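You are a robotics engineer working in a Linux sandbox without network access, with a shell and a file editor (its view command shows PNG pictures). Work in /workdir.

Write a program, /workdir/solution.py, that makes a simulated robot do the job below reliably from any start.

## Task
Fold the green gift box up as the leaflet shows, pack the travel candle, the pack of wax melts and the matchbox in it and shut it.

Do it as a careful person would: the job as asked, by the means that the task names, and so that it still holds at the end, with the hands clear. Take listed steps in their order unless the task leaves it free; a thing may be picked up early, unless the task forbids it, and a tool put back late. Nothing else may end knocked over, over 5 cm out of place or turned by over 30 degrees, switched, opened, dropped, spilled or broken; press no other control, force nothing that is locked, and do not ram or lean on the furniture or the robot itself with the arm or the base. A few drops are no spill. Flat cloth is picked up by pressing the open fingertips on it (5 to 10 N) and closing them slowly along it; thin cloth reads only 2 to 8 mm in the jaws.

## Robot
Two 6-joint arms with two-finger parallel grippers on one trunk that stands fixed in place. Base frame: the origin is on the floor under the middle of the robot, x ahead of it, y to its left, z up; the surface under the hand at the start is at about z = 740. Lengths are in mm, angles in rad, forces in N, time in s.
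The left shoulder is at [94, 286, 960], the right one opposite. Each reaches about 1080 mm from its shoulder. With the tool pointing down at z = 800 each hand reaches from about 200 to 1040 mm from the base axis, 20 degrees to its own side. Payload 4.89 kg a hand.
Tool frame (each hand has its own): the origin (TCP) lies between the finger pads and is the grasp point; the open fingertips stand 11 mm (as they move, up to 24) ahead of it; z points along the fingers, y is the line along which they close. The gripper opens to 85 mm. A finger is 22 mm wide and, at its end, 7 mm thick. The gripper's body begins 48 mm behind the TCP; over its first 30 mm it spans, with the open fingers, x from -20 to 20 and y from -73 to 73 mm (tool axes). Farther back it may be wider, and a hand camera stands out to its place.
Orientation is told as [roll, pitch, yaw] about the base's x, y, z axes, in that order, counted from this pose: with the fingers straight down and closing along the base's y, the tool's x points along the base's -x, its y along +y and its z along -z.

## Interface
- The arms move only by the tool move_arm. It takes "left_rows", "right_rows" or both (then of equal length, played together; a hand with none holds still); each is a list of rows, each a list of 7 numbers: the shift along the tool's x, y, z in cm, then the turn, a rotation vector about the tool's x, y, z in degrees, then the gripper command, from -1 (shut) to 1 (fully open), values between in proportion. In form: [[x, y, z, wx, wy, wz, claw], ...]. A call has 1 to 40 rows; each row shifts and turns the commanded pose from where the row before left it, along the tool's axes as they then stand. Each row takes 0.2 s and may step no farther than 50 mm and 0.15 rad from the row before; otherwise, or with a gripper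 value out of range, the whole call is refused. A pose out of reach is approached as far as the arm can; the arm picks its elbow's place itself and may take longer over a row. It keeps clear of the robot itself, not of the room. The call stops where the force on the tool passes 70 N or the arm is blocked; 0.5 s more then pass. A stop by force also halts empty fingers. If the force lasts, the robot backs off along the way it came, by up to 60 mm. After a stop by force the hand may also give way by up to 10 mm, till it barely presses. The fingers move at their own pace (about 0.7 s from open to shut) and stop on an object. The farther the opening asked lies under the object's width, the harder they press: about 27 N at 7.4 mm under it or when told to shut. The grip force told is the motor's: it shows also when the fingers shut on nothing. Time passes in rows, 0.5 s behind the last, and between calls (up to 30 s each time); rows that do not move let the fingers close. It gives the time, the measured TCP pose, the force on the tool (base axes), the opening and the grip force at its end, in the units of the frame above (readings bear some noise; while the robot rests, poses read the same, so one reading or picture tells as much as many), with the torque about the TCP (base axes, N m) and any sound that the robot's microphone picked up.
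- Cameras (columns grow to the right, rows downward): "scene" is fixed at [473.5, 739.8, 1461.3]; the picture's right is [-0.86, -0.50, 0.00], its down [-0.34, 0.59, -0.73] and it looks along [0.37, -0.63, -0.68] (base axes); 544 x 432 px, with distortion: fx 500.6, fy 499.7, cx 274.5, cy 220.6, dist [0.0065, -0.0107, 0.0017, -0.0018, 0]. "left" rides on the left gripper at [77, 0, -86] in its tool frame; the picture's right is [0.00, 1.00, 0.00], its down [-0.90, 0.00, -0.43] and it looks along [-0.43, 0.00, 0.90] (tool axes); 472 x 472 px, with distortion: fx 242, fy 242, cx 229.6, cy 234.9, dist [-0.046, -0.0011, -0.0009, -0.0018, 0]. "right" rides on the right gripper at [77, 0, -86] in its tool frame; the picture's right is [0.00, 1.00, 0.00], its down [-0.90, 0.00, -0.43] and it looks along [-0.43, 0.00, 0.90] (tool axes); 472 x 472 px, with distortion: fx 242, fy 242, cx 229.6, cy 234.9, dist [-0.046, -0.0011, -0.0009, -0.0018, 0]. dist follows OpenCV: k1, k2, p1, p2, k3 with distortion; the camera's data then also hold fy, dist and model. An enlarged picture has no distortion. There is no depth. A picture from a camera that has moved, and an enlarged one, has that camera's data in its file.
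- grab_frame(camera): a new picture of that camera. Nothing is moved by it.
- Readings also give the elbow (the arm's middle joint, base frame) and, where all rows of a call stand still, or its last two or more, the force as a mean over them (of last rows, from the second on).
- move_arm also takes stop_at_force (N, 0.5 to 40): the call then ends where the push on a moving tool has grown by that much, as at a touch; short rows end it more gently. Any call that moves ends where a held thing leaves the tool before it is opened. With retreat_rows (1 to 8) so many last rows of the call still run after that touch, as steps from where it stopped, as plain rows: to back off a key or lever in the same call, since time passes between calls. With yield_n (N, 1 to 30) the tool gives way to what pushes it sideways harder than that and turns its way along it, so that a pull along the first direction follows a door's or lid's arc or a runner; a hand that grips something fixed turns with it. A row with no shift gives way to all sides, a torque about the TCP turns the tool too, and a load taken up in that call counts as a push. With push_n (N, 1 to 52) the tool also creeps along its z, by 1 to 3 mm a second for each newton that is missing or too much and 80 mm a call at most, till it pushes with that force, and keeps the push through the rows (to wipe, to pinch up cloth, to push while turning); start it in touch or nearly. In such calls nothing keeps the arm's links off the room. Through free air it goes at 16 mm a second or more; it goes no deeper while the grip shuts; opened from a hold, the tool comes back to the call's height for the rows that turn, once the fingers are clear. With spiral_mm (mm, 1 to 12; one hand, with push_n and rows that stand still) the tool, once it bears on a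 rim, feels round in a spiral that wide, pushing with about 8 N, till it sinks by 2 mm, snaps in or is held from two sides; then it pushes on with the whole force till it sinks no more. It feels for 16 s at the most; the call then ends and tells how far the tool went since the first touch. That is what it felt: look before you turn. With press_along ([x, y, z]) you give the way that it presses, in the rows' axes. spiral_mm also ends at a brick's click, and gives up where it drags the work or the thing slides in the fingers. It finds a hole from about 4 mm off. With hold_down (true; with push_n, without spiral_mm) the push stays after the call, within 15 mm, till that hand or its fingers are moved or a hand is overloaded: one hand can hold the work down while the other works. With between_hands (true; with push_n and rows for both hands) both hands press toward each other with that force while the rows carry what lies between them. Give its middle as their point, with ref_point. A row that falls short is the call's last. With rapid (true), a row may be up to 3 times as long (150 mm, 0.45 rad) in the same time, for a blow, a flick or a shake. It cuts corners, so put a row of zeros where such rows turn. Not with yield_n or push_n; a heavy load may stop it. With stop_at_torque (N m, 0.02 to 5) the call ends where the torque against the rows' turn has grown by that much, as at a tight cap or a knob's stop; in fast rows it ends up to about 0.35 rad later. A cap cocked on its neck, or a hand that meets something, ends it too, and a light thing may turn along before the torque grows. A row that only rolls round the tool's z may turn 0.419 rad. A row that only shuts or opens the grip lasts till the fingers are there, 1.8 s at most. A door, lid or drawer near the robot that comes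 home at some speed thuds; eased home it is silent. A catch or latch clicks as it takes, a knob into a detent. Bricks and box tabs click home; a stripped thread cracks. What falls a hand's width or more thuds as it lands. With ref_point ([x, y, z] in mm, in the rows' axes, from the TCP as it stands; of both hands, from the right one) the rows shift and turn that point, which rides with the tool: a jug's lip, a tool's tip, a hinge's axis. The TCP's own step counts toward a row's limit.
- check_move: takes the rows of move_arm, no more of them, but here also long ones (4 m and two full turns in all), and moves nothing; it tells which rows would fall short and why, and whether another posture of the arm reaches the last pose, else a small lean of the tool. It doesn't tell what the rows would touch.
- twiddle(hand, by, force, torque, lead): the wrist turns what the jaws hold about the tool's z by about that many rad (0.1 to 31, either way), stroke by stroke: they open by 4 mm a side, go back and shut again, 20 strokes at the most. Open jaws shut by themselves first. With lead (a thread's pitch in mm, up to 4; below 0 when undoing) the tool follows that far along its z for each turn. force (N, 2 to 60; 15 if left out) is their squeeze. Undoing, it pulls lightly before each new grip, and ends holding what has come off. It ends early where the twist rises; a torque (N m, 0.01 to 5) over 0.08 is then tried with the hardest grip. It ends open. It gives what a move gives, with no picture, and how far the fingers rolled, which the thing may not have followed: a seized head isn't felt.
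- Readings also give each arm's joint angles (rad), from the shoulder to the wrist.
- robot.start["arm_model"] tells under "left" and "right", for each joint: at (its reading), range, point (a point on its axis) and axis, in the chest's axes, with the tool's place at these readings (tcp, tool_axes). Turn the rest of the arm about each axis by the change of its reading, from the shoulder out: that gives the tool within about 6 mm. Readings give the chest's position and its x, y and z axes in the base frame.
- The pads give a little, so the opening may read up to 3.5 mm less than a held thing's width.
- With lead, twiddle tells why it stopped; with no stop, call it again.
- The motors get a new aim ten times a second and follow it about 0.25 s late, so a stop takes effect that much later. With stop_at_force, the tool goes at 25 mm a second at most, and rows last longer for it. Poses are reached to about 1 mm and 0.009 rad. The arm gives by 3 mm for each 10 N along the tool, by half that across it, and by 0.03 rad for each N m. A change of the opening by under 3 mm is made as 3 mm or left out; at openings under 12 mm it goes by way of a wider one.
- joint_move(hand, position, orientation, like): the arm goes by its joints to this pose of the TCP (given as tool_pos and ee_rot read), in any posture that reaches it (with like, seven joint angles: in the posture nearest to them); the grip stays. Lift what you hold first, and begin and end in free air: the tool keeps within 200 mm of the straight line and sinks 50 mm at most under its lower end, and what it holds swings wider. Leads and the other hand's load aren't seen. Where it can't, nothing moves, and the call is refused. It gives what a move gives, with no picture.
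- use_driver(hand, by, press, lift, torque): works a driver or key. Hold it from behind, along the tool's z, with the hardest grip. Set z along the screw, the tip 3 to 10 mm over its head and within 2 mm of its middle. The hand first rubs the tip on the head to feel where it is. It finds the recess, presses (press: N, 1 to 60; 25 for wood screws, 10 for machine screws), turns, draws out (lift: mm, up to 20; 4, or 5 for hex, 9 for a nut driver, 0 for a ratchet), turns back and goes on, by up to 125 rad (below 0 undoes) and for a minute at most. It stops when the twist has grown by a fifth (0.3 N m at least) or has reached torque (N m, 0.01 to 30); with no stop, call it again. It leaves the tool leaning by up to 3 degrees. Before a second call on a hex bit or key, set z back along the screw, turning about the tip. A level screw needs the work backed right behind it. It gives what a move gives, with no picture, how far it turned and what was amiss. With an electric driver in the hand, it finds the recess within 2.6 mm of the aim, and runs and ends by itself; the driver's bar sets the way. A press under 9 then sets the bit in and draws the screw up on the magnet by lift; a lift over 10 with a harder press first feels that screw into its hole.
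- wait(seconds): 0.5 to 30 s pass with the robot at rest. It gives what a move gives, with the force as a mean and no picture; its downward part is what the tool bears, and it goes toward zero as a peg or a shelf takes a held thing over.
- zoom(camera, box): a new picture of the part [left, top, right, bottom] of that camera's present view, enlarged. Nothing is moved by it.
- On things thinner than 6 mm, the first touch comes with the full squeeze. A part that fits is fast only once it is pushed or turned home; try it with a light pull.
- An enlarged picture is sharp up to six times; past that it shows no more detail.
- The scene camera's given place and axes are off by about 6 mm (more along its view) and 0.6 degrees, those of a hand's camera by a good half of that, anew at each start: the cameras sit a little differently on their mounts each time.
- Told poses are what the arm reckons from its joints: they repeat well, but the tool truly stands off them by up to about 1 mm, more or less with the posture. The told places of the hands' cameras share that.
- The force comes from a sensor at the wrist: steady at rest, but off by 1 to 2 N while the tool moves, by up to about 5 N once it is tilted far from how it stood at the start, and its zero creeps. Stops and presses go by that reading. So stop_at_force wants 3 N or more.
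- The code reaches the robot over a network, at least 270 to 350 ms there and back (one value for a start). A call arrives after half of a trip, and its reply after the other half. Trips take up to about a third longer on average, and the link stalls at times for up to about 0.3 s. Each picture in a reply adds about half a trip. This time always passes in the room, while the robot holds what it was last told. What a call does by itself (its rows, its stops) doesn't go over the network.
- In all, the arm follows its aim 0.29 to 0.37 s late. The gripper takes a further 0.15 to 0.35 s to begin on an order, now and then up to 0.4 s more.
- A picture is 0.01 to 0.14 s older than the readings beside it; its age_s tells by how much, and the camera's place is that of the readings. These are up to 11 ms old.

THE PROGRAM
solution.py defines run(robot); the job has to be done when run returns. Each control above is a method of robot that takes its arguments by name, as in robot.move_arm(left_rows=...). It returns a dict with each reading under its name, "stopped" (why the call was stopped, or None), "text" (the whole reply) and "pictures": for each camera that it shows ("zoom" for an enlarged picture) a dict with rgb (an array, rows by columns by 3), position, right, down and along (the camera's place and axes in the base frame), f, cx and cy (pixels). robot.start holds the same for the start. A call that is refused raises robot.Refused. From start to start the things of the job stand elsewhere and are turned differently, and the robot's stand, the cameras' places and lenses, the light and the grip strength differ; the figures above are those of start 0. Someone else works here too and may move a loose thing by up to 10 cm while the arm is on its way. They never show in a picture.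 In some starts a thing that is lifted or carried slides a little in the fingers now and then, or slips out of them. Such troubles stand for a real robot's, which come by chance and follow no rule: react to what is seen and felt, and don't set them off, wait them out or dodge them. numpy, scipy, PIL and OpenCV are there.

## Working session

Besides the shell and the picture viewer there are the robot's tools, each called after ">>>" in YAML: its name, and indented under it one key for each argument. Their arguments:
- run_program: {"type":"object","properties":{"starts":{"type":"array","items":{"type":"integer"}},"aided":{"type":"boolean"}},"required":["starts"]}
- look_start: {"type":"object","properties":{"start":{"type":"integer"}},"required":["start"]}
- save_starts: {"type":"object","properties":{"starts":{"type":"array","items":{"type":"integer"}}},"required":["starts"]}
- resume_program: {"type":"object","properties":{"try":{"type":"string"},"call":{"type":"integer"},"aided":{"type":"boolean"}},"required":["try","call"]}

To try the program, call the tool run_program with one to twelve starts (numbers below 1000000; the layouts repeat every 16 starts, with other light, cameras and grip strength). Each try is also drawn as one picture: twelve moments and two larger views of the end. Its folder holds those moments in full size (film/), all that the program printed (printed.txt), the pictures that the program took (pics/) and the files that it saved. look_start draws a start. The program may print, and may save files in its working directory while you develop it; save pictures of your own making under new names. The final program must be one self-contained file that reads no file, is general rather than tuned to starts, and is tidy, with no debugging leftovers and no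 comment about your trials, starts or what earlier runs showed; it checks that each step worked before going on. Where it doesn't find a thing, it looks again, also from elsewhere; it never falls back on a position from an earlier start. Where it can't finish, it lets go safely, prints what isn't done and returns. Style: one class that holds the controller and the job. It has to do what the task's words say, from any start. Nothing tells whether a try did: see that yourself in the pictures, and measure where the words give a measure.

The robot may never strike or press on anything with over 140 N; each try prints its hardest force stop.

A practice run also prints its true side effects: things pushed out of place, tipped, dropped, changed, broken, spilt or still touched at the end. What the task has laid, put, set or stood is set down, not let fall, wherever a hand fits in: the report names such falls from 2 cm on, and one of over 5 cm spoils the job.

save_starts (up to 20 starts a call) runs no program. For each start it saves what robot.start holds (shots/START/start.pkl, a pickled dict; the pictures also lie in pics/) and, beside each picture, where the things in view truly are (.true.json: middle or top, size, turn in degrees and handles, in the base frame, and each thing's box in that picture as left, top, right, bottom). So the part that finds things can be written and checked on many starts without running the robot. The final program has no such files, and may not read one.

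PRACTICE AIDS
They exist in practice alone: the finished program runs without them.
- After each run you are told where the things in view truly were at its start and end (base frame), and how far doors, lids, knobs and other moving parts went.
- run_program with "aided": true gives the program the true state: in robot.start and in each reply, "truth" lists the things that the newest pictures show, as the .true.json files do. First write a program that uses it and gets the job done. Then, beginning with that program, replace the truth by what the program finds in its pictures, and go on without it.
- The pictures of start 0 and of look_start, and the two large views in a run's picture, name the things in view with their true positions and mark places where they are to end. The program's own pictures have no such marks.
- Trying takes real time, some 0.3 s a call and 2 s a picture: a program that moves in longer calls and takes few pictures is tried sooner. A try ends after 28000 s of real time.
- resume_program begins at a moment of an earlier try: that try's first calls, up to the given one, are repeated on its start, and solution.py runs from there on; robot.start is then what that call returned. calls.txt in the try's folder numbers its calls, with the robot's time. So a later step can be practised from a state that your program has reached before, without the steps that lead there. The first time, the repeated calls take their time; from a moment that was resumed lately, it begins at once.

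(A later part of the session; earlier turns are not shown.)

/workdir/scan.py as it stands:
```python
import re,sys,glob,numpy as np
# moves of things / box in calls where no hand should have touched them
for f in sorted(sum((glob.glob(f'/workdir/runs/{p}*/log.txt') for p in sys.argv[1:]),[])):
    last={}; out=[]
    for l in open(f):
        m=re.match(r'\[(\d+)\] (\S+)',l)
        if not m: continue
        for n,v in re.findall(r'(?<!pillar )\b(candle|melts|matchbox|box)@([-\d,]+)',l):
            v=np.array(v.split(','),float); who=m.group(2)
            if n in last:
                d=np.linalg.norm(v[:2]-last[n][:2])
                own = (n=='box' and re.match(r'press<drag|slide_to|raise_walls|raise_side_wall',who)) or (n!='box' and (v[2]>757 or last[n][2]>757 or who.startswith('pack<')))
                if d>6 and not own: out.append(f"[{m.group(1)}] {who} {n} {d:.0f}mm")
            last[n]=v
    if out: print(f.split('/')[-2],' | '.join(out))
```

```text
truly, parts that move: green gift box left front ear turns from 90 (shut) to 0 (open) degrees: -0 at the start, -5 to 155.6 on the way, 89.5 at the end; green gift box front wall turns from 90 (shut) to 0 (open) degrees: 0 at the start, -15.7 to 142.2 on the way, 89.3 at the end; green gift box left outer wall turns from 90 (shut) to 0 (open) degrees: -0 at the start, -0.3 to 90.3 on the way, 89.6 at the end; green gift box left wall top turns from 90 (shut) to 0 (open) degrees: 0 at the start, 0 to 101.7 on the way, 88.7 at the end; green gift box left inner wall turns from 90 (shut) to 0 (open) degrees: 0 at the start, 0 to 95.5 on the way, 91.4 at the end; green gift box right front ear turns from 90 (shut) to 0 (open) degrees: -0 at the start, -5 to 154.6 on the way, 89.6 at the end; green gift box left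 back ear turns from 90 (shut) to 0 (open) degrees: 0 at the start, -0.1 to 160.4 on the way, 89.5 at the end; green gift box right inner wall turns from 90 (shut) to 0 (open) degrees: 0 at the start, 0 to 105.3 on the way, 91.6 at the end
The box is folded, packed and shut.

start 131: the program ran to its end; ended at 1006 s after 355 calls; force stops 0; side effects: none; picture: runs/048_start131/film.png
truly, at the start (base frame, mm): green gift box middle [780.0, 157.0, 741.0], turned 42.0 degrees; travel candle middle [991.0, 484.0, 753.0], turned -35.0 degrees; green gift box inside top [777.0, 160.0, 742.0], turned 42.0 degrees; pack of wax melts middle [1047.0, -182.0, 749.0], turned 122.0 degrees; matchbox middle [910.0, -184.0, 748.0], turned 138.0 degrees; green gift box tuck flap middle [617.0, 340.0, 741.0], turned to -0.0 degrees (shut 90.0, open 0.0); green gift box lid middle [670.0, 281.0, 741.0], turned to -0.0 degrees (shut 90.0, open 0.0); green gift box right lid wing middle [747.0, 351.0, 741.0], turned to 0.0 degrees (shut 90.0, open 0.0); green gift box left lid wing middle [590.0, 212.0, 741.0], turned to -0.0 degrees (shut 90.0, open 0.0); green gift box back wall middle [724.0, 219.0, 741.0], turned to -0.0 degrees (shut 90.0, open 0.0); green gift box right back ear middle [809.0, 292.0, 741.0], turned to 0.0 degrees (shut 90.0, open 0.0); green gift box left front ear middle [750.0, 21.0, 741.0], turned to -0.0 degrees (shut 90.0, open 0.0); green gift box left back ear middle [642.0, 144.0, 741.0], turned to 0.0 degrees (shut 90.0, open 0.0); green gift box left inner wall middle [641.0, 34.0, 741.0], turned to 0.0 degrees (shut 90.0, open 0.0); green gift box left wall top middle [665.0, 55.0, 741.0], turned to -0.0 degrees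 (shut 90.0, open 0.0); green gift box left outer wall middle [689.0, 76.0, 741.0], turned to -0.0 degrees (shut 90.0, open 0.0)
truly, at the end (base frame, mm): green gift box middle [748.0, 159.0, 741.0], turned -90.0 degrees; travel candle middle [764.0, 115.0, 755.0], turned -38.0 degrees; green gift box inside top [752.0, 159.0, 742.0], turned -90.0 degrees; pack of wax melts middle [758.0, 211.0, 751.0], turned 178.0 degrees; green gift box right wall top middle [749.0, 70.0, 801.0], turned to 89.3 degrees (shut 90.0, open 0.0); green gift box right lid wing middle [749.0, 76.0, 777.0], turned to 90.5 degrees (shut 90.0, open 0.0); green gift box right outer wall middle [749.0, 68.0, 771.0], turned to 89.6 degrees (shut 90.0, open 0.0); green gift box right inner wall middle [749.0, 72.0, 772.0], turned to 91.0 degrees (shut 90.0, open 0.0); green gift box right back ear middle [778.0, 71.0, 769.0], turned to 90.0 degrees (shut 90.0, open 0.0); green gift box lid middle [748.0, 159.0, 799.0], turned to 91.1 degrees (shut 90.0, open 0.0); green gift box left wall top middle [748.0, 248.0, 801.0], turned to 87.3 degrees (shut 90.0, open 0.0); green gift box tuck flap middle [696.0, 158.0, 770.0], turned to 88.5 degrees (shut 90.0, open 0.0); green gift box front wall middle [694.0, 158.0, 771.0], turned to 89.3 degrees (shut 90.0, open 0.0); green gift box left lid wing middle [747.0, 241.0, 777.0], turned to 90.4 degrees (shut 90.0, open 0.0); green gift box left outer wall middle [747.0, 250.0, 771.0], turned to 89.6 degrees (shut 90.0, open 0.0); green gift box left back ear middle [777.0, 248.0, 769.0], turned to 89.5 degrees (shut 90.0, open 0.0)
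truly, parts that move: green gift box tuck flap turns from 90 (shut) to 0 (open) degrees: -0 at the start, -0.1 to 119.5 on the way, 88.5 at the end; green gift box lid turns from 90 (shut) to 0 (open) degrees: -0 at the start, -16.1 to 91.1 on the way, 91.1 at the end; green gift box right lid wing turns from 90 (shut) to 0 (open) degrees: 0 at the start, 0 to 153 on the way, 90.5 at the end; green gift box left lid wing turns from 90 (shut) to 0 (open) degrees: -0 at the start, -0.5 to 153.3 on the way, 90.4 at the end; green gift box back wall turns from 90 (shut) to 0 (open) degrees: -0 at the start, -1.5 to 138.5 on the way, 91.1 at the end; green gift box right back ear turns from 90 (shut) to 0 (open) degrees: 0 at the start, 0 to 162.1 on the way, 90 at the end; green gift box left front ear turns from 90 (shut) to 0 (open) degrees: -0 at the start, -4.5 to 155.7 on the way, 89.5 at the end; green gift box left back ear turns from 90 (shut) to 0 (open) degrees: 0 at the start, -0.1 to 163.1 on the way, 89.5 at the end
The box is folded, packed and shut.

start 132: the program ran to its end; ended at 1083 s after 385 calls; force stops 0; side effects: none; picture: runs/048_start132/film.png
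truly, at the start (base frame, mm): green gift box middle [759.0, 210.0, 741.0], turned -83.0 degrees; travel candle middle [677.0, 501.0, 753.0], turned 105.0 degrees; green gift box inside top [763.0, 210.0, 742.0], turned -83.0 degrees; pack of wax melts middle [948.0, -70.0, 749.0], turned 45.0 degrees; matchbox middle [711.0, -110.0, 748.0], turned 26.0 degrees; green gift box left front ear middle [664.0, 311.0, 741.0], turned to -0.0 degrees (shut 90.0, open 0.0); green gift box right front ear middle [691.0, 89.0, 741.0], turned to -0.0 degrees (shut 90.0, open 0.0); green gift box front wall middle [676.0, 200.0, 741.0], turned to 0.0 degrees (shut 90.0, open 0.0); green gift box right inner wall middle [781.0, 26.0, 741.0], turned to 0.0 degrees (shut 90.0, open 0.0); green gift box right wall top middle [778.0, 58.0, 741.0], turned to 0.0 degrees (shut 90.0, open 0.0); green gift box left outer wall middle [744.0, 330.0, 741.0], turned to -0.0 degrees (shut 90.0, open 0.0); green gift box left wall top middle [740.0, 362.0, 741.0], turned to 0.0 degrees (shut 90.0, open 0.0); green gift box right outer wall middle [774.0, 90.0, 741.0], turned to -0.0 degrees (shut 90.0, open 0.0); green gift box left inner wall middle [736.0, 393.0, 741.0], turned to 0.0 degrees (shut 90.0, open 0.0); green gift box left back ear middle [826.0, 331.0, 741.0], turned to 0.0 degrees (shut 90.0, open 0.0)
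truly, at the end (base frame, mm): green gift box middle [699.0, 200.0, 741.0], turned -90.0 degrees; travel candle middle [715.0, 154.0, 755.0], turned 76.0 degrees; green gift box inside top [703.0, 200.0, 742.0], turned -90.0 degrees; matchbox middle [707.0, 245.0, 768.0], turned 0.0 degrees; green gift box right wall top middle [700.0, 111.0, 801.0], turned to 89.1 degrees (shut 90.0, open 0.0); green gift box right lid wing middle [699.0, 118.0, 777.0], turned to 91.1 degrees (shut 90.0, open 0.0); green gift box right outer wall middle [700.0, 109.0, 771.0], turned to 89.6 degrees (shut 90.0, open 0.0); green gift box right inner wall middle [700.0, 114.0, 772.0], turned to 91.3 degrees (shut 90.0, open 0.0); green gift box right front ear middle [669.0, 112.0, 770.0], turned to 89.9 degrees (shut 90.0, open 0.0); green gift box right back ear middle [729.0, 112.0, 769.0], turned to 89.9 degrees (shut 90.0, open 0.0); green gift box lid middle [699.0, 200.0, 799.0], turned to 91.0 degrees (shut 90.0, open 0.0); green gift box left wall top middle [699.0, 289.0, 801.0], turned to 88.8 degrees (shut 90.0, open 0.0); green gift box tuck flap middle [647.0, 200.0, 770.0], turned to 88.6 degrees (shut 90.0, open 0.0); green gift box front wall middle [645.0, 200.0, 771.0], turned to 89.2 degrees (shut 90.0, open 0.0); green gift box left lid wing middle [698.0, 282.0, 777.0], turned to 91.0 degrees (shut 90.0, open 0.0); green gift box left outer wall middle [699.0, 291.0, 771.0], turned to 89.6 degrees (shut 90.0, open 0.0)
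truly, parts that move: green gift box left front ear turns from 90 (shut) to 0 (open) degrees: -0 at the start, -4.2 to 156.6 on the way, 89.5 at the end; green gift box right front ear turns from 90 (shut) to 0 (open) degrees: -0 at the start, -4.2 to 155.7 on the way, 89.9 at the end; green gift box front wall turns from 90 (shut) to 0 (open) degrees: 0 at the start, -15.4 to 141.5 on the way, 89.2 at the end; green gift box right inner wall turns from 90 (shut) to 0 (open) degrees: 0 at the start, 0 to 105.5 on the way, 91.3 at the end; green gift box right wall top turns from 90 (shut) to 0 (open) degrees: 0 at the start, 0 to 101.9 on the way, 89.1 at the end; green gift box left outer wall turns from 90 (shut) to 0 (open) degrees: -0 at the start, -0.7 to 90.8 on the way, 89.6 at the end; green gift box left wall top turns from 90 (shut) to 0 (open) degrees: 0 at the start, 0 to 96.4 on the way, 88.8 at the end; green gift box right outer wall turns from 90 (shut) to 0 (open) degrees: -0 at the start, -0.4 to 90.5 on the way, 89.6 at the end
The box is folded, packed and shut.

start 134: the program ran to its end; ended at 907 s after 364 calls; force stops 0; side effects: none; picture: runs/048_start134/film.png
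truly, at the start (base frame, mm): green gift box middle [744.0, 217.0, 741.0], turned -105.0 degrees; travel candle middle [986.0, 442.0, 753.0], turned -69.0 degrees; green gift box inside top [748.0, 216.0, 742.0], turned -105.0 degrees; pack of wax melts middle [1007.0, -22.0, 749.0], turned 54.0 degrees; matchbox middle [962.0, -208.0, 748.0], turned 145.0 degrees; green gift box right inner wall middle [698.0, 38.0, 741.0], turned to 0.0 degrees (shut 90.0, open 0.0); green gift box left front ear middle [693.0, 346.0, 741.0], turned to -0.0 degrees (shut 90.0, open 0.0); green gift box right wall top middle [706.0, 69.0, 741.0], turned to 0.0 degrees (shut 90.0, open 0.0); green gift box front wall middle [664.0, 238.0, 741.0], turned to 0.0 degrees (shut 90.0, open 0.0); green gift box right outer wall middle [714.0, 100.0, 741.0], turned to -0.0 degrees (shut 90.0, open 0.0); green gift box left outer wall middle [775.0, 334.0, 741.0], turned to -0.0 degrees (shut 90.0, open 0.0); green gift box left wall top middle [783.0, 365.0, 741.0], turned to 0.0 degrees (shut 90.0, open 0.0); green gift box right front ear middle [637.0, 129.0, 741.0], turned to -0.0 degrees (shut 90.0, open 0.0); green gift box left inner wall middle [791.0, 396.0, 741.0], turned to 0.0 degrees (shut 90.0, open 0.0); green gift box right back ear middle [795.0, 88.0, 741.0], turned to 0.0 degrees (shut 90.0, open 0.0); green gift box right lid wing middle [880.0, 73.0, 741.0], turned to 0.0 degrees (shut 90.0, open 0.0)
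truly, at the end (base frame, mm): green gift box middle [743.0, 131.0, 741.0], turned -90.0 degrees; travel candle middle [757.0, 86.0, 755.0], turned -102.0 degrees; green gift box inside top [747.0, 131.0, 742.0], turned -90.0 degrees; matchbox middle [958.0, -216.0, 748.0], turned 145.0 degrees; green gift box right lid wing middle [799.0, 26.0, 855.0], turned to 0.2 degrees (shut 90.0, open 0.0); green gift box left lid wing middle [798.0, 236.0, 855.0], turned to -0.5 degrees (shut 90.0, open 0.0); pillar candle middle [1220.0, -270.0, 795.0], turned 180.0 degrees; green gift box right back ear middle [774.0, 42.0, 770.0], turned to 89.5 degrees (shut 90.0, open 0.0); green gift box tuck flap middle [800.0, 131.0, 933.0], turned to 0.5 degrees (shut 90.0, open 0.0); green gift box right wall top middle [744.0, 42.0, 801.0], turned to 89.0 degrees (shut 90.0, open 0.0); green gift box left wall top middle [743.0, 219.0, 801.0], turned to 88.5 degrees (shut 90.0, open 0.0); green gift box right outer wall middle [744.0, 39.0, 771.0], turned to 89.5 degrees (shut 90.0, open 0.0); green gift box right inner wall middle [744.0, 45.0, 772.0], turned to 90.3 degrees (shut 90.0, open 0.0); green gift box left front ear middle [712.0, 219.0, 770.0], turned to 89.5 degrees (shut 90.0, open 0.0); green gift box left outer wall middle [743.0, 222.0, 771.0], turned to 89.5 degrees (shut 90.0, open 0.0); green gift box left inner wall middle [743.0, 216.0, 772.0], turned to 90.8 degrees (shut 90.0, open 0.0)
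truly, parts that move: green gift box right inner wall turns from 90 (shut) to 0 (open) degrees: 0 at the start, 0 to 104.7 on the way, 90.3 at the end; green gift box left front ear turns from 90 (shut) to 0 (open) degrees: -0 at the start, -4.2 to 155.1 on the way, 89.5 at the end; green gift box right wall top turns from 90 (shut) to 0 (open) degrees: 0 at the start, 0 to 91.3 on the way, 89 at the end; green gift box front wall turns from 90 (shut) to 0 (open) degrees: 0 at the start, -16.7 to 141.4 on the way, 89.4 at the end; green gift box right outer wall turns from 90 (shut) to 0 (open) degrees: -0 at the start, -0.1 to 91 on the way, 89.5 at the end; green gift box left outer wall turns from 90 (shut) to 0 (open) degrees: -0 at the start, -0.3 to 90.5 on the way, 89.5 at the end; green gift box left wall top turns from 90 (shut) to 0 (open) degrees: 0 at the start, 0 to 102.4 on the way, 88.5 at the end; green gift box right front ear turns from 90 (shut) to 0 (open) degrees: -0 at the start, -4.2 to 155.5 on the way, 89.5 at the end
Stopped, as the matchbox does not get into the box. Not done: pack the things; fold the lid's wings; fold the tuck flap; shut the lid.

start 135: the program ran to its end; ended at 947 s after 332 calls; force stops 0; side effects: none; picture: runs/048_start135/film.png
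truly, at the start (base frame, mm): green gift box middle [780.0, 54.0, 741.0], turned -71.0 degrees; travel candle middle [743.0, 371.0, 753.0], turned 78.0 degrees; green gift box inside top [784.0, 56.0, 742.0], turned -71.0 degrees; pack of wax melts middle [989.0, -210.0, 749.0], turned -33.0 degrees; matchbox middle [722.0, -204.0, 748.0], turned -7.0 degrees; green gift box left inner wall middle [721.0, 230.0, 741.0], turned to 0.0 degrees (shut 90.0, open 0.0); green gift box left wall top middle [731.0, 200.0, 741.0], turned to 0.0 degrees (shut 90.0, open 0.0); green gift box left front ear middle [667.0, 135.0, 741.0], turned to -0.0 degrees (shut 90.0, open 0.0); green gift box left outer wall middle [741.0, 169.0, 741.0], turned to -0.0 degrees (shut 90.0, open 0.0); green gift box right front ear middle [738.0, -78.0, 741.0], turned to -0.0 degrees (shut 90.0, open 0.0); green gift box left back ear middle [822.0, 186.0, 741.0], turned to 0.0 degrees (shut 90.0, open 0.0); green gift box right inner wall middle [839.0, -121.0, 741.0], turned to 0.0 degrees (shut 90.0, open 0.0); green gift box right wall top middle [828.0, -91.0, 741.0], turned to 0.0 degrees (shut 90.0, open 0.0); green gift box front wall middle [701.0, 28.0, 741.0], turned to 0.0 degrees (shut 90.0, open 0.0); green gift box right outer wall middle [818.0, -60.0, 741.0], turned to -0.0 degrees (shut 90.0, open 0.0); green gift box left lid wing middle [905.0, 207.0, 741.0], turned to 0.0 degrees (shut 90.0, open 0.0)
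truly, at the end (base frame, mm): green gift box middle [693.0, 53.0, 741.0], turned -89.0 degrees; travel candle middle [706.0, 8.0, 755.0], turned -49.0 degrees; green gift box inside top [697.0, 53.0, 742.0], turned -89.0 degrees; pack of wax melts middle [700.0, 110.0, 751.0], turned -9.0 degrees; green gift box right wall top middle [694.0, -36.0, 801.0], turned to 88.7 degrees (shut 90.0, open 0.0); green gift box right lid wing middle [693.0, -29.0, 777.0], turned to 92.6 degrees (shut 90.0, open 0.0); green gift box right outer wall middle [694.0, -38.0, 771.0], turned to 89.6 degrees (shut 90.0, open 0.0); green gift box right inner wall middle [694.0, -34.0, 772.0], turned to 91.6 degrees (shut 90.0, open 0.0); green gift box right front ear middle [664.0, -36.0, 770.0], turned to 89.8 degrees (shut 90.0, open 0.0); green gift box right back ear middle [723.0, -35.0, 769.0], turned to 89.9 degrees (shut 90.0, open 0.0); green gift box lid middle [693.0, 53.0, 799.0], turned to 90.9 degrees (shut 90.0, open 0.0); green gift box left wall top middle [691.0, 141.0, 801.0], turned to 88.7 degrees (shut 90.0, open 0.0); green gift box tuck flap middle [641.0, 52.0, 770.0], turned to 88.7 degrees (shut 90.0, open 0.0); green gift box front wall middle [639.0, 52.0, 771.0], turned to 89.2 degrees (shut 90.0, open 0.0); green gift box left lid wing middle [691.0, 136.0, 777.0], turned to 88.3 degrees (shut 90.0, open 0.0); green gift box left outer wall middle [691.0, 144.0, 771.0], turned to 89.6 degrees (shut 90.0, open 0.0)
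truly, parts that move: green gift box left inner wall turns from 90 (shut) to 0 (open) degrees: 0 at the start, 0 to 106.2 on the way, 91.4 at the end; green gift box left wall top turns from 90 (shut) to 0 (open) degrees: 0 at the start, 0 to 99 on the way, 88.7 at the end; green gift box left front ear turns from 90 (shut) to 0 (open) degrees: -0 at the start, -4.1 to 154.2 on the way, 89.5 at the end; green gift box left outer wall turns from 90 (shut) to 0 (open) degrees: -0 at the start, -0.7 to 90.6 on the way, 89.6 at the end; green gift box right front ear turns from 90 (shut) to 0 (open) degrees: -0 at the start, -4.1 to 156.3 on the way, 89.8 at the end; green gift box left back ear turns from 90 (shut) to 0 (open) degrees: 0 at the start, 0 to 160.8 on the way, 89.5 at the end; green gift box right inner wall turns from 90 (shut) to 0 (open) degrees: 0 at the start, 0 to 106.9 on the way, 91.6 at the end; green gift box right wall top turns from 90 (shut) to 0 (open) degrees: 0 at the start, 0 to 102.3 on the way, 88.7 at the end
The box is folded, packed and shut.

start 137: the program ran to its end; ended at 1043 s after 356 calls; force stops 0; side effects: none; picture: runs/048_start137/film.png
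truly, at the start (base frame, mm): green gift box middle [833.0, 138.0, 741.0], turned 55.0 degrees; travel candle middle [919.0, 521.0, 753.0], turned 122.0 degrees; green gift box inside top [830.0, 140.0, 742.0], turned 55.0 degrees; pack of wax melts middle [837.0, -109.0, 749.0], turned 22.0 degrees; matchbox middle [932.0, -132.0, 748.0], turned 69.0 degrees; green gift box right lid wing middle [756.0, 320.0, 741.0], turned to 0.0 degrees (shut 90.0, open 0.0); green gift box tuck flap middle [632.0, 278.0, 741.0], turned to -0.0 degrees (shut 90.0, open 0.0); green gift box lid middle [697.0, 233.0, 741.0], turned to -0.0 degrees (shut 90.0, open 0.0); green gift box right back ear middle [830.0, 277.0, 741.0], turned to 0.0 degrees (shut 90.0, open 0.0); green gift box back wall middle [764.0, 186.0, 741.0], turned to -0.0 degrees (shut 90.0, open 0.0); green gift box left lid wing middle [636.0, 148.0, 741.0], turned to 0.0 degrees (shut 90.0, open 0.0); green gift box right outer wall middle [902.0, 237.0, 741.0], turned to -0.0 degrees (shut 90.0, open 0.0); green gift box right wall top middle [921.0, 264.0, 741.0], turned to 0.0 degrees (shut 90.0, open 0.0); green gift box right inner wall middle [939.0, 290.0, 741.0], turned to 0.0 degrees (shut 90.0, open 0.0); green gift box left back ear middle [702.0, 93.0, 741.0], turned to 0.0 degrees (shut 90.0, open 0.0); green gift box left inner wall middle [727.0, -14.0, 741.0], turned to 0.0 degrees (shut 90.0, open 0.0)
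truly, at the end (base frame, mm): green gift box middle [745.0, 147.0, 741.0], turned -89.0 degrees; travel candle middle [760.0, 103.0, 755.0], turned 91.0 degrees; green gift box inside top [749.0, 147.0, 742.0], turned -89.0 degrees; pack of wax melts middle [749.0, 201.0, 751.0], turned 1.0 degrees; matchbox middle [734.0, 151.0, 750.0], turned -179.0 degrees; green gift box right wall top middle [747.0, 59.0, 801.0], turned to 88.9 degrees (shut 90.0, open 0.0); green gift box right lid wing middle [746.0, 65.0, 777.0], turned to 91.6 degrees (shut 90.0, open 0.0); green gift box right outer wall middle [747.0, 56.0, 771.0], turned to 89.6 degrees (shut 90.0, open 0.0); green gift box right inner wall middle [747.0, 61.0, 772.0], turned to 91.4 degrees (shut 90.0, open 0.0); green gift box right front ear middle [716.0, 58.0, 770.0], turned to 89.5 degrees (shut 90.0, open 0.0); green gift box right back ear middle [776.0, 59.0, 769.0], turned to 89.5 degrees (shut 90.0, open 0.0); green gift box left wall top middle [744.0, 236.0, 801.0], turned to 88.8 degrees (shut 90.0, open 0.0); green gift box lid middle [745.0, 147.0, 799.0], turned to 91.1 degrees (shut 90.0, open 0.0); green gift box left back ear middle [774.0, 236.0, 769.0], turned to 89.5 degrees (shut 90.0, open 0.0); green gift box left outer wall middle [744.0, 238.0, 771.0], turned to 89.6 degrees (shut 90.0, open 0.0); green gift box left inner wall middle [744.0, 234.0, 772.0], turned to 91.3 degrees (shut 90.0, open 0.0)
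truly, parts that move: green gift box right lid wing turns from 90 (shut) to 0 (open) degrees: 0 at the start, 0 to 154.4 on the way, 91.6 at the end; green gift box tuck flap turns from 90 (shut) to 0 (open) degrees: -0 at the start, -0.1 to 119.9 on the way, 88.5 at the end; green gift box lid turns from 90 (shut) to 0 (open) degrees: -0 at the start, -16.7 to 91.1 on the way, 91.1 at the end; green gift box right back ear turns from 90 (shut) to 0 (open) degrees: 0 at the start, 0 to 162.4 on the way, 89.5 at the end; green gift box back wall turns from 90 (shut) to 0 (open) degrees: -0 at the start, -1 to 138.2 on the way, 91 at the end; green gift box left lid wing turns from 90 (shut) to 0 (open) degrees: 0 at the start, -0.6 to 156.7 on the way, 93 at the end; green gift box right outer wall turns from 90 (shut) to 0 (open) degrees: -0 at the start, -0.8 to 90.6 on the way, 89.6 at the end; green gift box right wall top turns from 90 (shut) to 0 (open) degrees: 0 at the start, 0 to 99.9 on the way, 88.9 at the end
The box is folded, packed and shut.

start 139: the program ran to its end; ended at 913 s after 323 calls; force stops 0; side effects: none; picture: runs/048_start139/film.png
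truly, at the start (base frame, mm): green gift box middle [748.0, 208.0, 741.0], turned -73.0 degrees; travel candle middle [841.0, 484.0, 753.0], turned 104.0 degrees; green gift box inside top [751.0, 209.0, 742.0], turned -73.0 degrees; pack of wax melts middle [722.0, -182.0, 749.0], turned -71.0 degrees; matchbox middle [910.0, -59.0, 748.0], turned -24.0 degrees; green gift box left front ear middle [636.0, 290.0, 741.0], turned to -0.0 degrees (shut 90.0, open 0.0); green gift box front wall middle [668.0, 183.0, 741.0], turned to 0.0 degrees (shut 90.0, open 0.0); green gift box left wall top middle [702.0, 354.0, 741.0], turned to 0.0 degrees (shut 90.0, open 0.0); green gift box left outer wall middle [711.0, 323.0, 741.0], turned to -0.0 degrees (shut 90.0, open 0.0); green gift box left inner wall middle [692.0, 384.0, 741.0], turned to 0.0 degrees (shut 90.0, open 0.0); green gift box left back ear middle [792.0, 339.0, 741.0], turned to 0.0 degrees (shut 90.0, open 0.0); green gift box right front ear middle [703.0, 76.0, 741.0], turned to -0.0 degrees (shut 90.0, open 0.0); green gift box back wall middle [827.0, 233.0, 741.0], turned to -0.0 degrees (shut 90.0, open 0.0); green gift box right outer wall middle [784.0, 92.0, 741.0], turned to -0.0 degrees (shut 90.0, open 0.0); green gift box left lid wing middle [875.0, 358.0, 741.0], turned to 0.0 degrees (shut 90.0, open 0.0); green gift box right inner wall middle [803.0, 31.0, 741.0], turned to 0.0 degrees (shut 90.0, open 0.0)
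truly, at the end (base frame, mm): green gift box middle [699.0, 208.0, 741.0], turned -89.0 degrees; travel candle middle [714.0, 165.0, 755.0], turned 94.0 degrees; green gift box inside top [703.0, 208.0, 742.0], turned -89.0 degrees; pack of wax melts middle [701.0, 260.0, 751.0], turned 5.0 degrees; matchbox middle [685.0, 210.0, 750.0], turned 1.0 degrees; green gift box right wall top middle [700.0, 119.0, 801.0], turned to 89.4 degrees (shut 90.0, open 0.0); green gift box right lid wing middle [700.0, 126.0, 777.0], turned to 92.5 degrees (shut 90.0, open 0.0); green gift box right outer wall middle [700.0, 117.0, 771.0], turned to 89.6 degrees (shut 90.0, open 0.0); green gift box right inner wall middle [700.0, 122.0, 772.0], turned to 90.9 degrees (shut 90.0, open 0.0); green gift box right front ear middle [670.0, 119.0, 770.0], turned to 89.6 degrees (shut 90.0, open 0.0); green gift box right back ear middle [730.0, 120.0, 769.0], turned to 89.6 degrees (shut 90.0, open 0.0); green gift box lid middle [699.0, 208.0, 799.0], turned to 90.9 degrees (shut 90.0, open 0.0); green gift box left wall top middle [697.0, 297.0, 801.0], turned to 88.9 degrees (shut 90.0, open 0.0); green gift box tuck flap middle [647.0, 207.0, 770.0], turned to 88.6 degrees (shut 90.0, open 0.0); green gift box front wall middle [645.0, 207.0, 771.0], turned to 89.2 degrees (shut 90.0, open 0.0); green gift box left lid wing middle [697.0, 290.0, 777.0], turned to 91.6 degrees (shut 90.0, open 0.0)
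truly, parts that move: green gift box left front ear turns from 90 (shut) to 0 (open) degrees: -0 at the start, -4.7 to 155.5 on the way, 89.5 at the end; green gift box front wall turns from 90 (shut) to 0 (open) degrees: 0 at the start, -16.4 to 141.8 on the way, 89.2 at the end; green gift box left wall top turns from 90 (shut) to 0 (open) degrees: 0 at the start, 0 to 100.9 on the way, 88.9 at the end; green gift box left outer wall turns from 90 (shut) to 0 (open) degrees: -0 at the start, -1.4 to 90.6 on the way, 89.6 at the end; green gift box left inner wall turns from 90 (shut) to 0 (open) degrees: 0 at the start, 0 to 105.9 on the way, 91.2 at the end; green gift box left back ear turns from 90 (shut) to 0 (open) degrees: 0 at the start, 0 to 162.6 on the way, 89.5 at the end; green gift box right front ear turns from 90 (shut) to 0 (open) degrees: -0 at the start, -4.7 to 155.9 on the way, 89.6 at the end; green gift box back wall turns from 90 (shut) to 0 (open) degrees: -0 at the start, -0.9 to 138.6 on the way, 91.2 at the end
The box is folded, packed and shut.

start 141: the program ran to its end; ended at 1011 s after 351 calls; force stops 0; side effects: none; picture: runs/048_start141/film.png
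truly, at the start (base frame, mm): green gift box middle [639.0, -489.0, 741.0], turned -83.0 degrees; travel candle middle [901.0, -233.0, 753.0], turned 76.0 degrees; green gift box inside top [643.0, -489.0, 742.0], turned -83.0 degrees; pack of wax melts middle [407.0, -792.0, 749.0], turned -95.0 degrees; matchbox middle [459.0, -533.0, 748.0], turned 36.0 degrees; green gift box right front ear middle [570.0, -610.0, 741.0], turned to -0.0 degrees (shut 90.0, open 0.0); green gift box front wall middle [556.0, -499.0, 741.0], turned to 0.0 degrees (shut 90.0, open 0.0); green gift box left inner wall middle [617.0, -306.0, 741.0], turned to 0.0 degrees (shut 90.0, open 0.0); green gift box right outer wall middle [653.0, -610.0, 741.0], turned to -0.0 degrees (shut 90.0, open 0.0); green gift box right wall top middle [657.0, -642.0, 741.0], turned to 0.0 degrees (shut 90.0, open 0.0); green gift box left wall top middle [621.0, -337.0, 741.0], turned to 0.0 degrees (shut 90.0, open 0.0); green gift box right inner wall middle [660.0, -673.0, 741.0], turned to 0.0 degrees (shut 90.0, open 0.0); green gift box left front ear middle [544.0, -388.0, 741.0], turned to -0.0 degrees (shut 90.0, open 0.0); green gift box left outer wall middle [625.0, -369.0, 741.0], turned to -0.0 degrees (shut 90.0, open 0.0); green gift box right back ear middle [733.0, -591.0, 741.0], turned to 0.0 degrees (shut 90.0, open 0.0); green gift box back wall middle [722.0, -480.0, 741.0], turned to -0.0 degrees (shut 90.0, open 0.0)
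truly, at the end (base frame, mm): green gift box middle [555.0, -404.0, 741.0], turned -100.0 degrees; travel candle middle [563.0, -450.0, 755.0], turned -114.0 degrees; green gift box inside top [559.0, -405.0, 742.0], turned -100.0 degrees; green gift box left wall top middle [570.0, -317.0, 801.0], turned to 89.0 degrees (shut 90.0, open 0.0); green gift box left lid wing middle [568.0, -323.0, 777.0], turned to 91.4 degrees (shut 90.0, open 0.0); green gift box left outer wall middle [570.0, -314.0, 771.0], turned to 89.6 degrees (shut 90.0, open 0.0); green gift box left inner wall middle [569.0, -319.0, 772.0], turned to 91.3 degrees (shut 90.0, open 0.0); green gift box left front ear middle [540.0, -312.0, 770.0], turned to 89.8 degrees (shut 90.0, open 0.0); green gift box left back ear middle [599.0, -322.0, 769.0], turned to 89.8 degrees (shut 90.0, open 0.0); green gift box lid middle [555.0, -404.0, 799.0], turned to 91.0 degrees (shut 90.0, open 0.0); green gift box right wall top middle [539.0, -492.0, 801.0], turned to 88.7 degrees (shut 90.0, open 0.0); green gift box tuck flap middle [503.0, -395.0, 770.0], turned to 88.6 degrees (shut 90.0, open 0.0); green gift box front wall middle [502.0, -395.0, 771.0], turned to 89.3 degrees (shut 90.0, open 0.0); green gift box back wall middle [607.0, -413.0, 771.0], turned to 91.1 degrees (shut 90.0, open 0.0); green gift box right lid wing middle [540.0, -485.0, 777.0], turned to 92.2 degrees (shut 90.0, open 0.0); green gift box right outer wall middle [539.0, -494.0, 771.0], turned to 89.6 degrees (shut 90.0, open 0.0)
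truly, parts that move: green gift box right front ear turns from 90 (shut) to 0 (open) degrees: -0 at the start, -4.4 to 155.7 on the way, 89.5 at the end; green gift box front wall turns from 90 (shut) to 0 (open) degrees: 0 at the start, -16.4 to 141.6 on the way, 89.3 at the end; green gift box left inner wall turns from 90 (shut) to 0 (open) degrees: 0 at the start, 0 to 104.6 on the way, 91.3 at the end; green gift box right outer wall turns from 90 (shut) to 0 (open) degrees: -0 at the start, -0.4 to 90.5 on the way, 89.6 at the end; green gift box right wall top turns from 90 (shut) to 0 (open) degrees: 0 at the start, 0 to 102.4 on the way, 88.7 at the end; green gift box left wall top turns from 90 (shut) to 0 (open) degrees: 0 at the start, 0 to 100 on the way, 89 at the end; green gift box right inner wall turns from 90 (shut) to 0 (open) degrees: 0 at the start, 0 to 106.6 on the way, 91.4 at the end; green gift box left front ear turns from 90 (shut) to 0 (open) degrees: -0 at the start, -4.4 to 155.1 on the way, 89.8 at the end
The box is folded, packed and shut.

start 142: the program ran to its end; ended at 963 s after 338 calls; force stops 0; side effects: none; picture: runs/048_start142/film.png
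truly, at the start (base frame, mm): green gift box middle [760.0, -353.0, 741.0], turned -86.0 degrees; travel candle middle [986.0, -86.0, 753.0], turned -27.0 degrees; green gift box inside top [764.0, -353.0, 742.0], turned -86.0 degrees; pack of wax melts middle [638.0, -646.0, 749.0], turned -127.0 degrees; matchbox middle [565.0, -361.0, 748.0], turned 120.0 degrees; green gift box left inner wall middle [747.0, -168.0, 741.0], turned to 0.0 degrees (shut 90.0, open 0.0); green gift box left front ear middle [670.0, -247.0, 741.0], turned to -0.0 degrees (shut 90.0, open 0.0); green gift box right front ear middle [686.0, -470.0, 741.0], turned to -0.0 degrees (shut 90.0, open 0.0); green gift box left wall top middle [749.0, -200.0, 741.0], turned to 0.0 degrees (shut 90.0, open 0.0); green gift box left outer wall middle [751.0, -232.0, 741.0], turned to -0.0 degrees (shut 90.0, open 0.0); green gift box right inner wall middle [773.0, -538.0, 741.0], turned to 0.0 degrees (shut 90.0, open 0.0); green gift box right wall top middle [770.0, -506.0, 741.0], turned to 0.0 degrees (shut 90.0, open 0.0); green gift box right outer wall middle [768.0, -474.0, 741.0], turned to -0.0 degrees (shut 90.0, open 0.0); green gift box front wall middle [677.0, -359.0, 741.0], turned to 0.0 degrees (shut 90.0, open 0.0); green gift box left back ear middle [833.0, -236.0, 741.0], turned to 0.0 degrees (shut 90.0, open 0.0); green gift box right back ear middle [849.0, -459.0, 741.0], turned to 0.0 degrees (shut 90.0, open 0.0)
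truly, at the end (base frame, mm): green gift box middle [562.0, -398.0, 741.0], turned -99.0 degrees; travel candle middle [569.0, -444.0, 755.0], turned -75.0 degrees; green gift box inside top [566.0, -399.0, 742.0], turned -99.0 degrees; matchbox middle [550.0, -392.0, 750.0], turned 171.0 degrees; green gift box left wall top middle [577.0, -310.0, 801.0], turned to 88.4 degrees (shut 90.0, open 0.0); green gift box left lid wing middle [575.0, -317.0, 777.0], turned to 90.8 degrees (shut 90.0, open 0.0); green gift box left outer wall middle [577.0, -308.0, 771.0], turned to 89.6 degrees (shut 90.0, open 0.0); green gift box left inner wall middle [576.0, -313.0, 772.0], turned to 91.9 degrees (shut 90.0, open 0.0); green gift box left front ear middle [547.0, -306.0, 770.0], turned to 89.9 degrees (shut 90.0, open 0.0); green gift box left back ear middle [606.0, -315.0, 769.0], turned to 89.9 degrees (shut 90.0, open 0.0); green gift box lid middle [562.0, -398.0, 799.0], turned to 91.1 degrees (shut 90.0, open 0.0); green gift box right wall top middle [548.0, -486.0, 801.0], turned to 89.2 degrees (shut 90.0, open 0.0); green gift box tuck flap middle [511.0, -390.0, 770.0], turned to 88.5 degrees (shut 90.0, open 0.0); green gift box front wall middle [509.0, -389.0, 771.0], turned to 89.3 degrees (shut 90.0, open 0.0); green gift box back wall middle [615.0, -406.0, 771.0], turned to 91.1 degrees (shut 90.0, open 0.0); green gift box right lid wing middle [549.0, -479.0, 777.0], turned to 90.2 degrees (shut 90.0, open 0.0)
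truly, parts that move: green gift box left inner wall turns from 90 (shut) to 0 (open) degrees: 0 at the start, 0 to 98.4 on the way, 91.9 at the end; green gift box left front ear turns from 90 (shut) to 0 (open) degrees: -0 at the start, -3.7 to 156.5 on the way, 89.9 at the end; green gift box right front ear turns from 90 (shut) to 0 (open) degrees: -0 at the start, -3.7 to 155.2 on the way, 89.5 at the end; green gift box left wall top turns from 90 (shut) to 0 (open) degrees: 0 at the start, 0 to 95.3 on the way, 88.4 at the end; green gift box left outer wall turns from 90 (shut) to 0 (open) degrees: -0 at the start, -0 to 90.8 on the way, 89.6 at the end; green gift box right inner wall turns from 90 (shut) to 0 (open) degrees: 0 at the start, 0 to 106.1 on the way, 91 at the end; green gift box right wall top turns from 90 (shut) to 0 (open) degrees: 0 at the start, 0 to 101.4 on the way, 89.2 at the end; green gift box right outer wall turns from 90 (shut) to 0 (open) degrees: -0 at the start, -0.4 to 90.6 on the way, 89.6 at the end
The box is folded, packed and shut.

start 143: the program ran to its end; ended at 919 s after 309 calls; force stops 0; side effects: none; picture: runs/048_start143/film.png
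truly, at the start (base frame, mm): green gift box middle [755.0, 193.0, 741.0], turned -33.0 degrees; travel candle middle [685.0, 551.0, 753.0], turned 175.0 degrees; green gift box inside top [758.0, 196.0, 742.0], turned -33.0 degrees; pack of wax melts middle [877.0, -54.0, 749.0], turned -110.0 degrees; matchbox middle [779.0, -209.0, 748.0], turned -56.0 degrees; green gift box left inner wall middle [600.0, 293.0, 741.0], turned to -0.0 degrees (shut 90.0, open 0.0); green gift box left wall top middle [626.0, 276.0, 741.0], turned to -0.0 degrees (shut 90.0, open 0.0); green gift box left outer wall middle [654.0, 258.0, 741.0], turned to -0.0 degrees (shut 90.0, open 0.0); green gift box left front ear middle [617.0, 184.0, 741.0], turned to -0.0 degrees (shut 90.0, open 0.0); green gift box left back ear middle [706.0, 322.0, 741.0], turned to 0.0 degrees (shut 90.0, open 0.0); green gift box left lid wing middle [757.0, 390.0, 741.0], turned to 0.0 degrees (shut 90.0, open 0.0); green gift box right front ear middle [805.0, 64.0, 741.0], turned to -0.0 degrees (shut 90.0, open 0.0); green gift box front wall middle [711.0, 123.0, 741.0], turned to 0.0 degrees (shut 90.0, open 0.0)
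truly, at the end (base frame, mm): green gift box middle [689.0, 177.0, 741.0], turned -89.0 degrees; travel candle middle [705.0, 130.0, 755.0], turned 139.0 degrees; green gift box inside top [693.0, 177.0, 742.0], turned -89.0 degrees; pack of wax melts middle [695.0, 230.0, 751.0], turned 174.0 degrees; matchbox middle [682.0, 184.0, 750.0], turned 1.0 degrees; green gift box right wall top middle [690.0, 88.0, 801.0], turned to 88.9 degrees (shut 90.0, open 0.0); green gift box right lid wing middle [689.0, 95.0, 777.0], turned to 91.4 degrees (shut 90.0, open 0.0); green gift box right outer wall middle [690.0, 86.0, 771.0], turned to 89.6 degrees (shut 90.0, open 0.0); green gift box right inner wall middle [690.0, 91.0, 772.0], turned to 91.4 degrees (shut 90.0, open 0.0); green gift box right back ear middle [719.0, 89.0, 769.0], turned to 89.5 degrees (shut 90.0, open 0.0); green gift box lid middle [689.0, 177.0, 799.0], turned to 91.0 degrees (shut 90.0, open 0.0); green gift box left wall top middle [688.0, 266.0, 801.0], turned to 89.1 degrees (shut 90.0, open 0.0); green gift box tuck flap middle [637.0, 176.0, 770.0], turned to 88.6 degrees (shut 90.0, open 0.0); green gift box front wall middle [635.0, 176.0, 771.0], turned to 89.3 degrees (shut 90.0, open 0.0); green gift box left outer wall middle [687.0, 268.0, 771.0], turned to 89.6 degrees (shut 90.0, open 0.0); green gift box left lid wing middle [687.0, 259.0, 777.0], turned to 91.9 degrees (shut 90.0, open 0.0)
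truly, parts that move: green gift box left inner wall turns from 90 (shut) to 0 (open) degrees: -0 at the start, -0 to 99.5 on the way, 91 at the end; green gift box left wall top turns from 90 (shut) to 0 (open) degrees: -0 at the start, -0 to 93.6 on the way, 89.1 at the end; green gift box left outer wall turns from 90 (shut) to 0 (open) degrees: -0 at the start, -0.2 to 90.6 on the way, 89.6 at the end; green gift box left front ear turns from 90 (shut) to 0 (open) degrees: -0 at the start, -3.2 to 155.4 on the way, 89.5 at the end; green gift box left back ear turns from 90 (shut) to 0 (open) degrees: 0 at the start, 0 to 164.6 on the way, 89.5 at the end; green gift box left lid wing turns from 90 (shut) to 0 (open) degrees: 0 at the start, 0 to 155.8 on the way, 91.9 at the end; green gift box right front ear turns from 90 (shut) to 0 (open) degrees: -0 at the start, -3.2 to 156.8 on the way, 89.5 at the end; green gift box front wall turns from 90 (shut) to 0 (open) degrees: 0 at the start, -16.9 to 140.4 on the way, 89.3 at the end
The box is folded, packed and shut.
```

```bash
cd /workdir; cp job.py good_048.py; ./sm 048 130 6; sed -n '/=== 6/,$p' runs/048_start134/log.txt | cut -c1-130 | sed -n '20,70p'
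```

```text
--- 048_start128: The box is folded, packed and shut. 
0:0 1:7 2:41 3:66 4:97 5:168 6:184 7:238 8:262 9:273 
--- 048_start129: The box is folded, packed and shut. 
    in hand [-3.5  1.2  2.6] tilt 0
   fit[201] 2v q=0.68 err -0.8,-0.4,0.1 LID -4/-0 Lt 90/nan Rt 90/84
0:0 1:7 2:73 3:99 4:130 5:197 6:213 7:292 8:317 9:328 
--- 048_start130: The box is folded, packed and shut. 
   fit[7] 2v q=0.62 err 1.5,-6.7,0.0
   spot[8] False candle [2.7 6.6] melts [ 6.9 -8.2] 0 matchbox [-7.7  3.7] 1
0:0 1:7 2:42 3:68 4:101 5:168 6:184 7:236 8:260 9:271 
--- 048_start131: The box is folded, packed and shut. 
0:0 1:7 2:83 3:108 4:139 5:210 6:223 7:304 8:328 9:339 
--- 048_start132: The box is folded, packed and shut. 
[24] travel<put_aside R STOP in row 6 (right hand): the held thing left the tool; t matchbox@713,-130,748,22,0
    in hand [ -2.8  45.2 -95. ] tilt 0
[185] roll_inner_wall<fold_side_walls L STOP in row 4 (left hand): the held thing left the tool; th Lbe=90 Lfe=90 Li=65 Lt=96 box@
   spot[286] False matchbox [-1.5 -1. ] -0
   spot[306] False matchbox [-1.6 -0.5] -0
   spot[322] False candle [-1.2 -2.5] melts [-1.4 -3.2] 0
0:0 1:7 2:74 3:99 4:130 5:200 6:216 7:322 8:347 9:369 
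--- 048_start134: Stopped, as the matchbox does not get into the box. Not done: pack the things; fold the lid's wings; fold the tuck flap; shut the lid. 
   spot[8] False candle [ 6.2 -5.3] melts [ 8.7 -0.3] -1 matchbox [ 6.3 -1.5] -0
    right off by [-0.4  0.4 -7.7] 0.4deg
FAIL RuntimeError('the matchbox does not get into the box') ['g:62', 'pack_things:1336']
0:0 1:7 2:49 3:76 4:107 5:179 6:196 
--- 048_start135: The box is folded, packed and shut. 
0:0 1:7 2:63 3:88 4:119 5:190 6:206 7:280 8:305 9:316 
--- 048_start137: The box is folded, packed and shut. 
    in hand [ -4.9   0.4 -35.2] tilt 0
    in hand [-4.9  0.1  0.3] tilt 0
0:0 1:7 2:86 3:111 4:142 5:213 6:229 7:305 8:329 9:340 
--- 048_start139: The box is folded, packed and shut. 
   spot[8] False candle [-1.8  5.6] melts [5.2 6.8] -0 matchbox [-2.2 13.1] 1
    in hand [-0.2  0.1 -4.4] tilt 4
0:0 1:7 2:61 3:86 4:117 5:187 6:203 7:272 8:296 9:307 
--- 048_start141: The box is folded, packed and shut. 
   spot[8] False candle [-10.4   2.7] melts [-1.4  4.9] 0 matchbox [-3.6 -2.7] 2
    in hand [4.1 0.1 0.6] tilt 0
[278] travel<pack R STOP in row 14 (right hand): the held thing left the tool;  matchbox@466,-568,748,118,0
    in hand [ -18.7   40.3 -108.1] tilt 0
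   spot[283] False matchbox [21.8 37.5] 10
0:0 1:7 2:91 3:116 4:147 5:216 6:232 7:299 8:323 9:334 
--- 048_start142: The box is folded, packed and shut. 
   spot[8] False candle [-3.5  3.5] melts [ 0.2 10.1] -2 matchbox [ 0.6 10.6] 1
    in hand [-3.7 -0.4  0. ] tilt 0
    in hand [4.3 0.3 0.9] tilt 0
0:0 1:7 2:83 3:108 4:139 5:206 6:223 7:287 8:311 9:322 
--- 048_start143: The box is folded, packed and shut. 
   spot[8] False candle [-8.1 -1. ] melts [-1.   8.7] 2 matchbox [ 1.  -3.8] -1
0:0 1:7 2:58 3:84 4:115 5:187 6:203 7:258 8:282 9:293 
[225] set_down<put_aside R o=39.7/10N 
   spot[229] True melts [-0.5 -1.5] -0
[232] set_jaw<take R o=39.7/9N 
[233] take<take R melts@934,-42,784,54,0
[235] travel<pack R melts@709,156,841,1,0
[236] pack<pack_things R melts@744,156,813,1,0
[237] set_down<pack R o=39.7/9N melts@749,156,759,1,0
[238] set_down<pack R o=39.7/10N STOP in row 8 (right hand): the force on the tool changed b melts@749,157,751,1,0
[239] set_down<pack R o=39.7/9N 
[242] pack<pack_things R melts@749,182,751,-1,0
   fit[247] 2v q=0.77 err 0.4,1.0,0.1 LID -0/-0
   spot[247] True candle [-0.9  2.4]
   spot[247] True melts [0.4 0.2] -1
[248] travel<take R pillar candle@1220,-270,795,180,0
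   spot[249] True matchbox [-1.5  0.1] 0
[252] set_jaw<take R o=36.0/18N 
[253] take<take R matchbox@962,-209,783,145,0
[254] travel<put_aside R matchbox@959,-217,784,145,0
[255] set_down<put_aside R o=36.0/18N matchbox@959,-217,757,145,0
[256] set_down<put_aside R o=36.0/17N STOP in row 8 (right hand): the force on the tool changed b matchbox@959,-217,749,145,0
   spot[260] True matchbox [-1.6  0.1] -1
[263] set_jaw<take R o=36.0/17N 
[264] take<take R matchbox@959,-217,783,144,0
[266] set_down<put_aside R o=36.0/18N matchbox@958,-217,758,145,0
[267] set_down<put_aside R o=36.0/18N STOP in row 8 (right hand): the force on the tool changed b matchbox@958,-217,749,145,0
[268] set_down<put_aside R o=36.0/18N 
   spot[272] True matchbox [-1.2  0. ] -1
[275] set_jaw<take R o=36.0/18N 
[276] take<take R matchbox@958,-217,783,144,0
[278] set_down<put_aside R o=36.0/18N matchbox@958,-216,758,145,0
[279] set_down<put_aside R o=36.0/17N STOP in row 8 (right hand): the force on the tool changed b matchbox@958,-216,749,145,0
[280] set_down<put_aside R o=36.0/18N 
   spot[284] True matchbox [-1.1 -0.2] -0
[287] set_jaw<take R o=36.0/17N 
[288] take<take R matchbox@958,-217,783,145,0
[290] set_down<put_aside R o=36.0/17N matchbox@959,-217,757,145,0
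[291] set_down<put_aside R o=36.0/18N STOP in row 8 (right hand): the force on the tool changed b matchbox@959,-217,749,145,0
[292] set_down<put_aside R o=36.0/18N 
   spot[296] True matchbox [-1.5 -0. ] -0
[299] set_jaw<take R o=36.0/17N 
[300] take<take R matchbox@959,-217,783,145,0
[302] set_down<put_aside R o=36.0/18N matchbox@959,-216,757,145,0
[303] set_down<put_aside R o=36.0/19N STOP in row 8 (right hand): the force on the tool changed b matchbox@959,-217,749,145,0
   spot[307] True matchbox [-2.   0.6] -1
[310] set_jaw<take R o=36.0/18N 
[311] take<take R matchbox@958,-217,784,144,0
[313] set_down<put_aside R o=36.0/18N matchbox@958,-217,758,145,1
[314] set_down<put_aside R o=36.0/18N STOP in row 8 (right hand): the force on the tool changed b matchbox@958,-217,749,145,0
[315] set_down<put_aside R o=36.0/18N 
   spot[319] True matchbox [-1.3 -0.1] 0
[322] set_jaw<take R o=36.0/18N 
```

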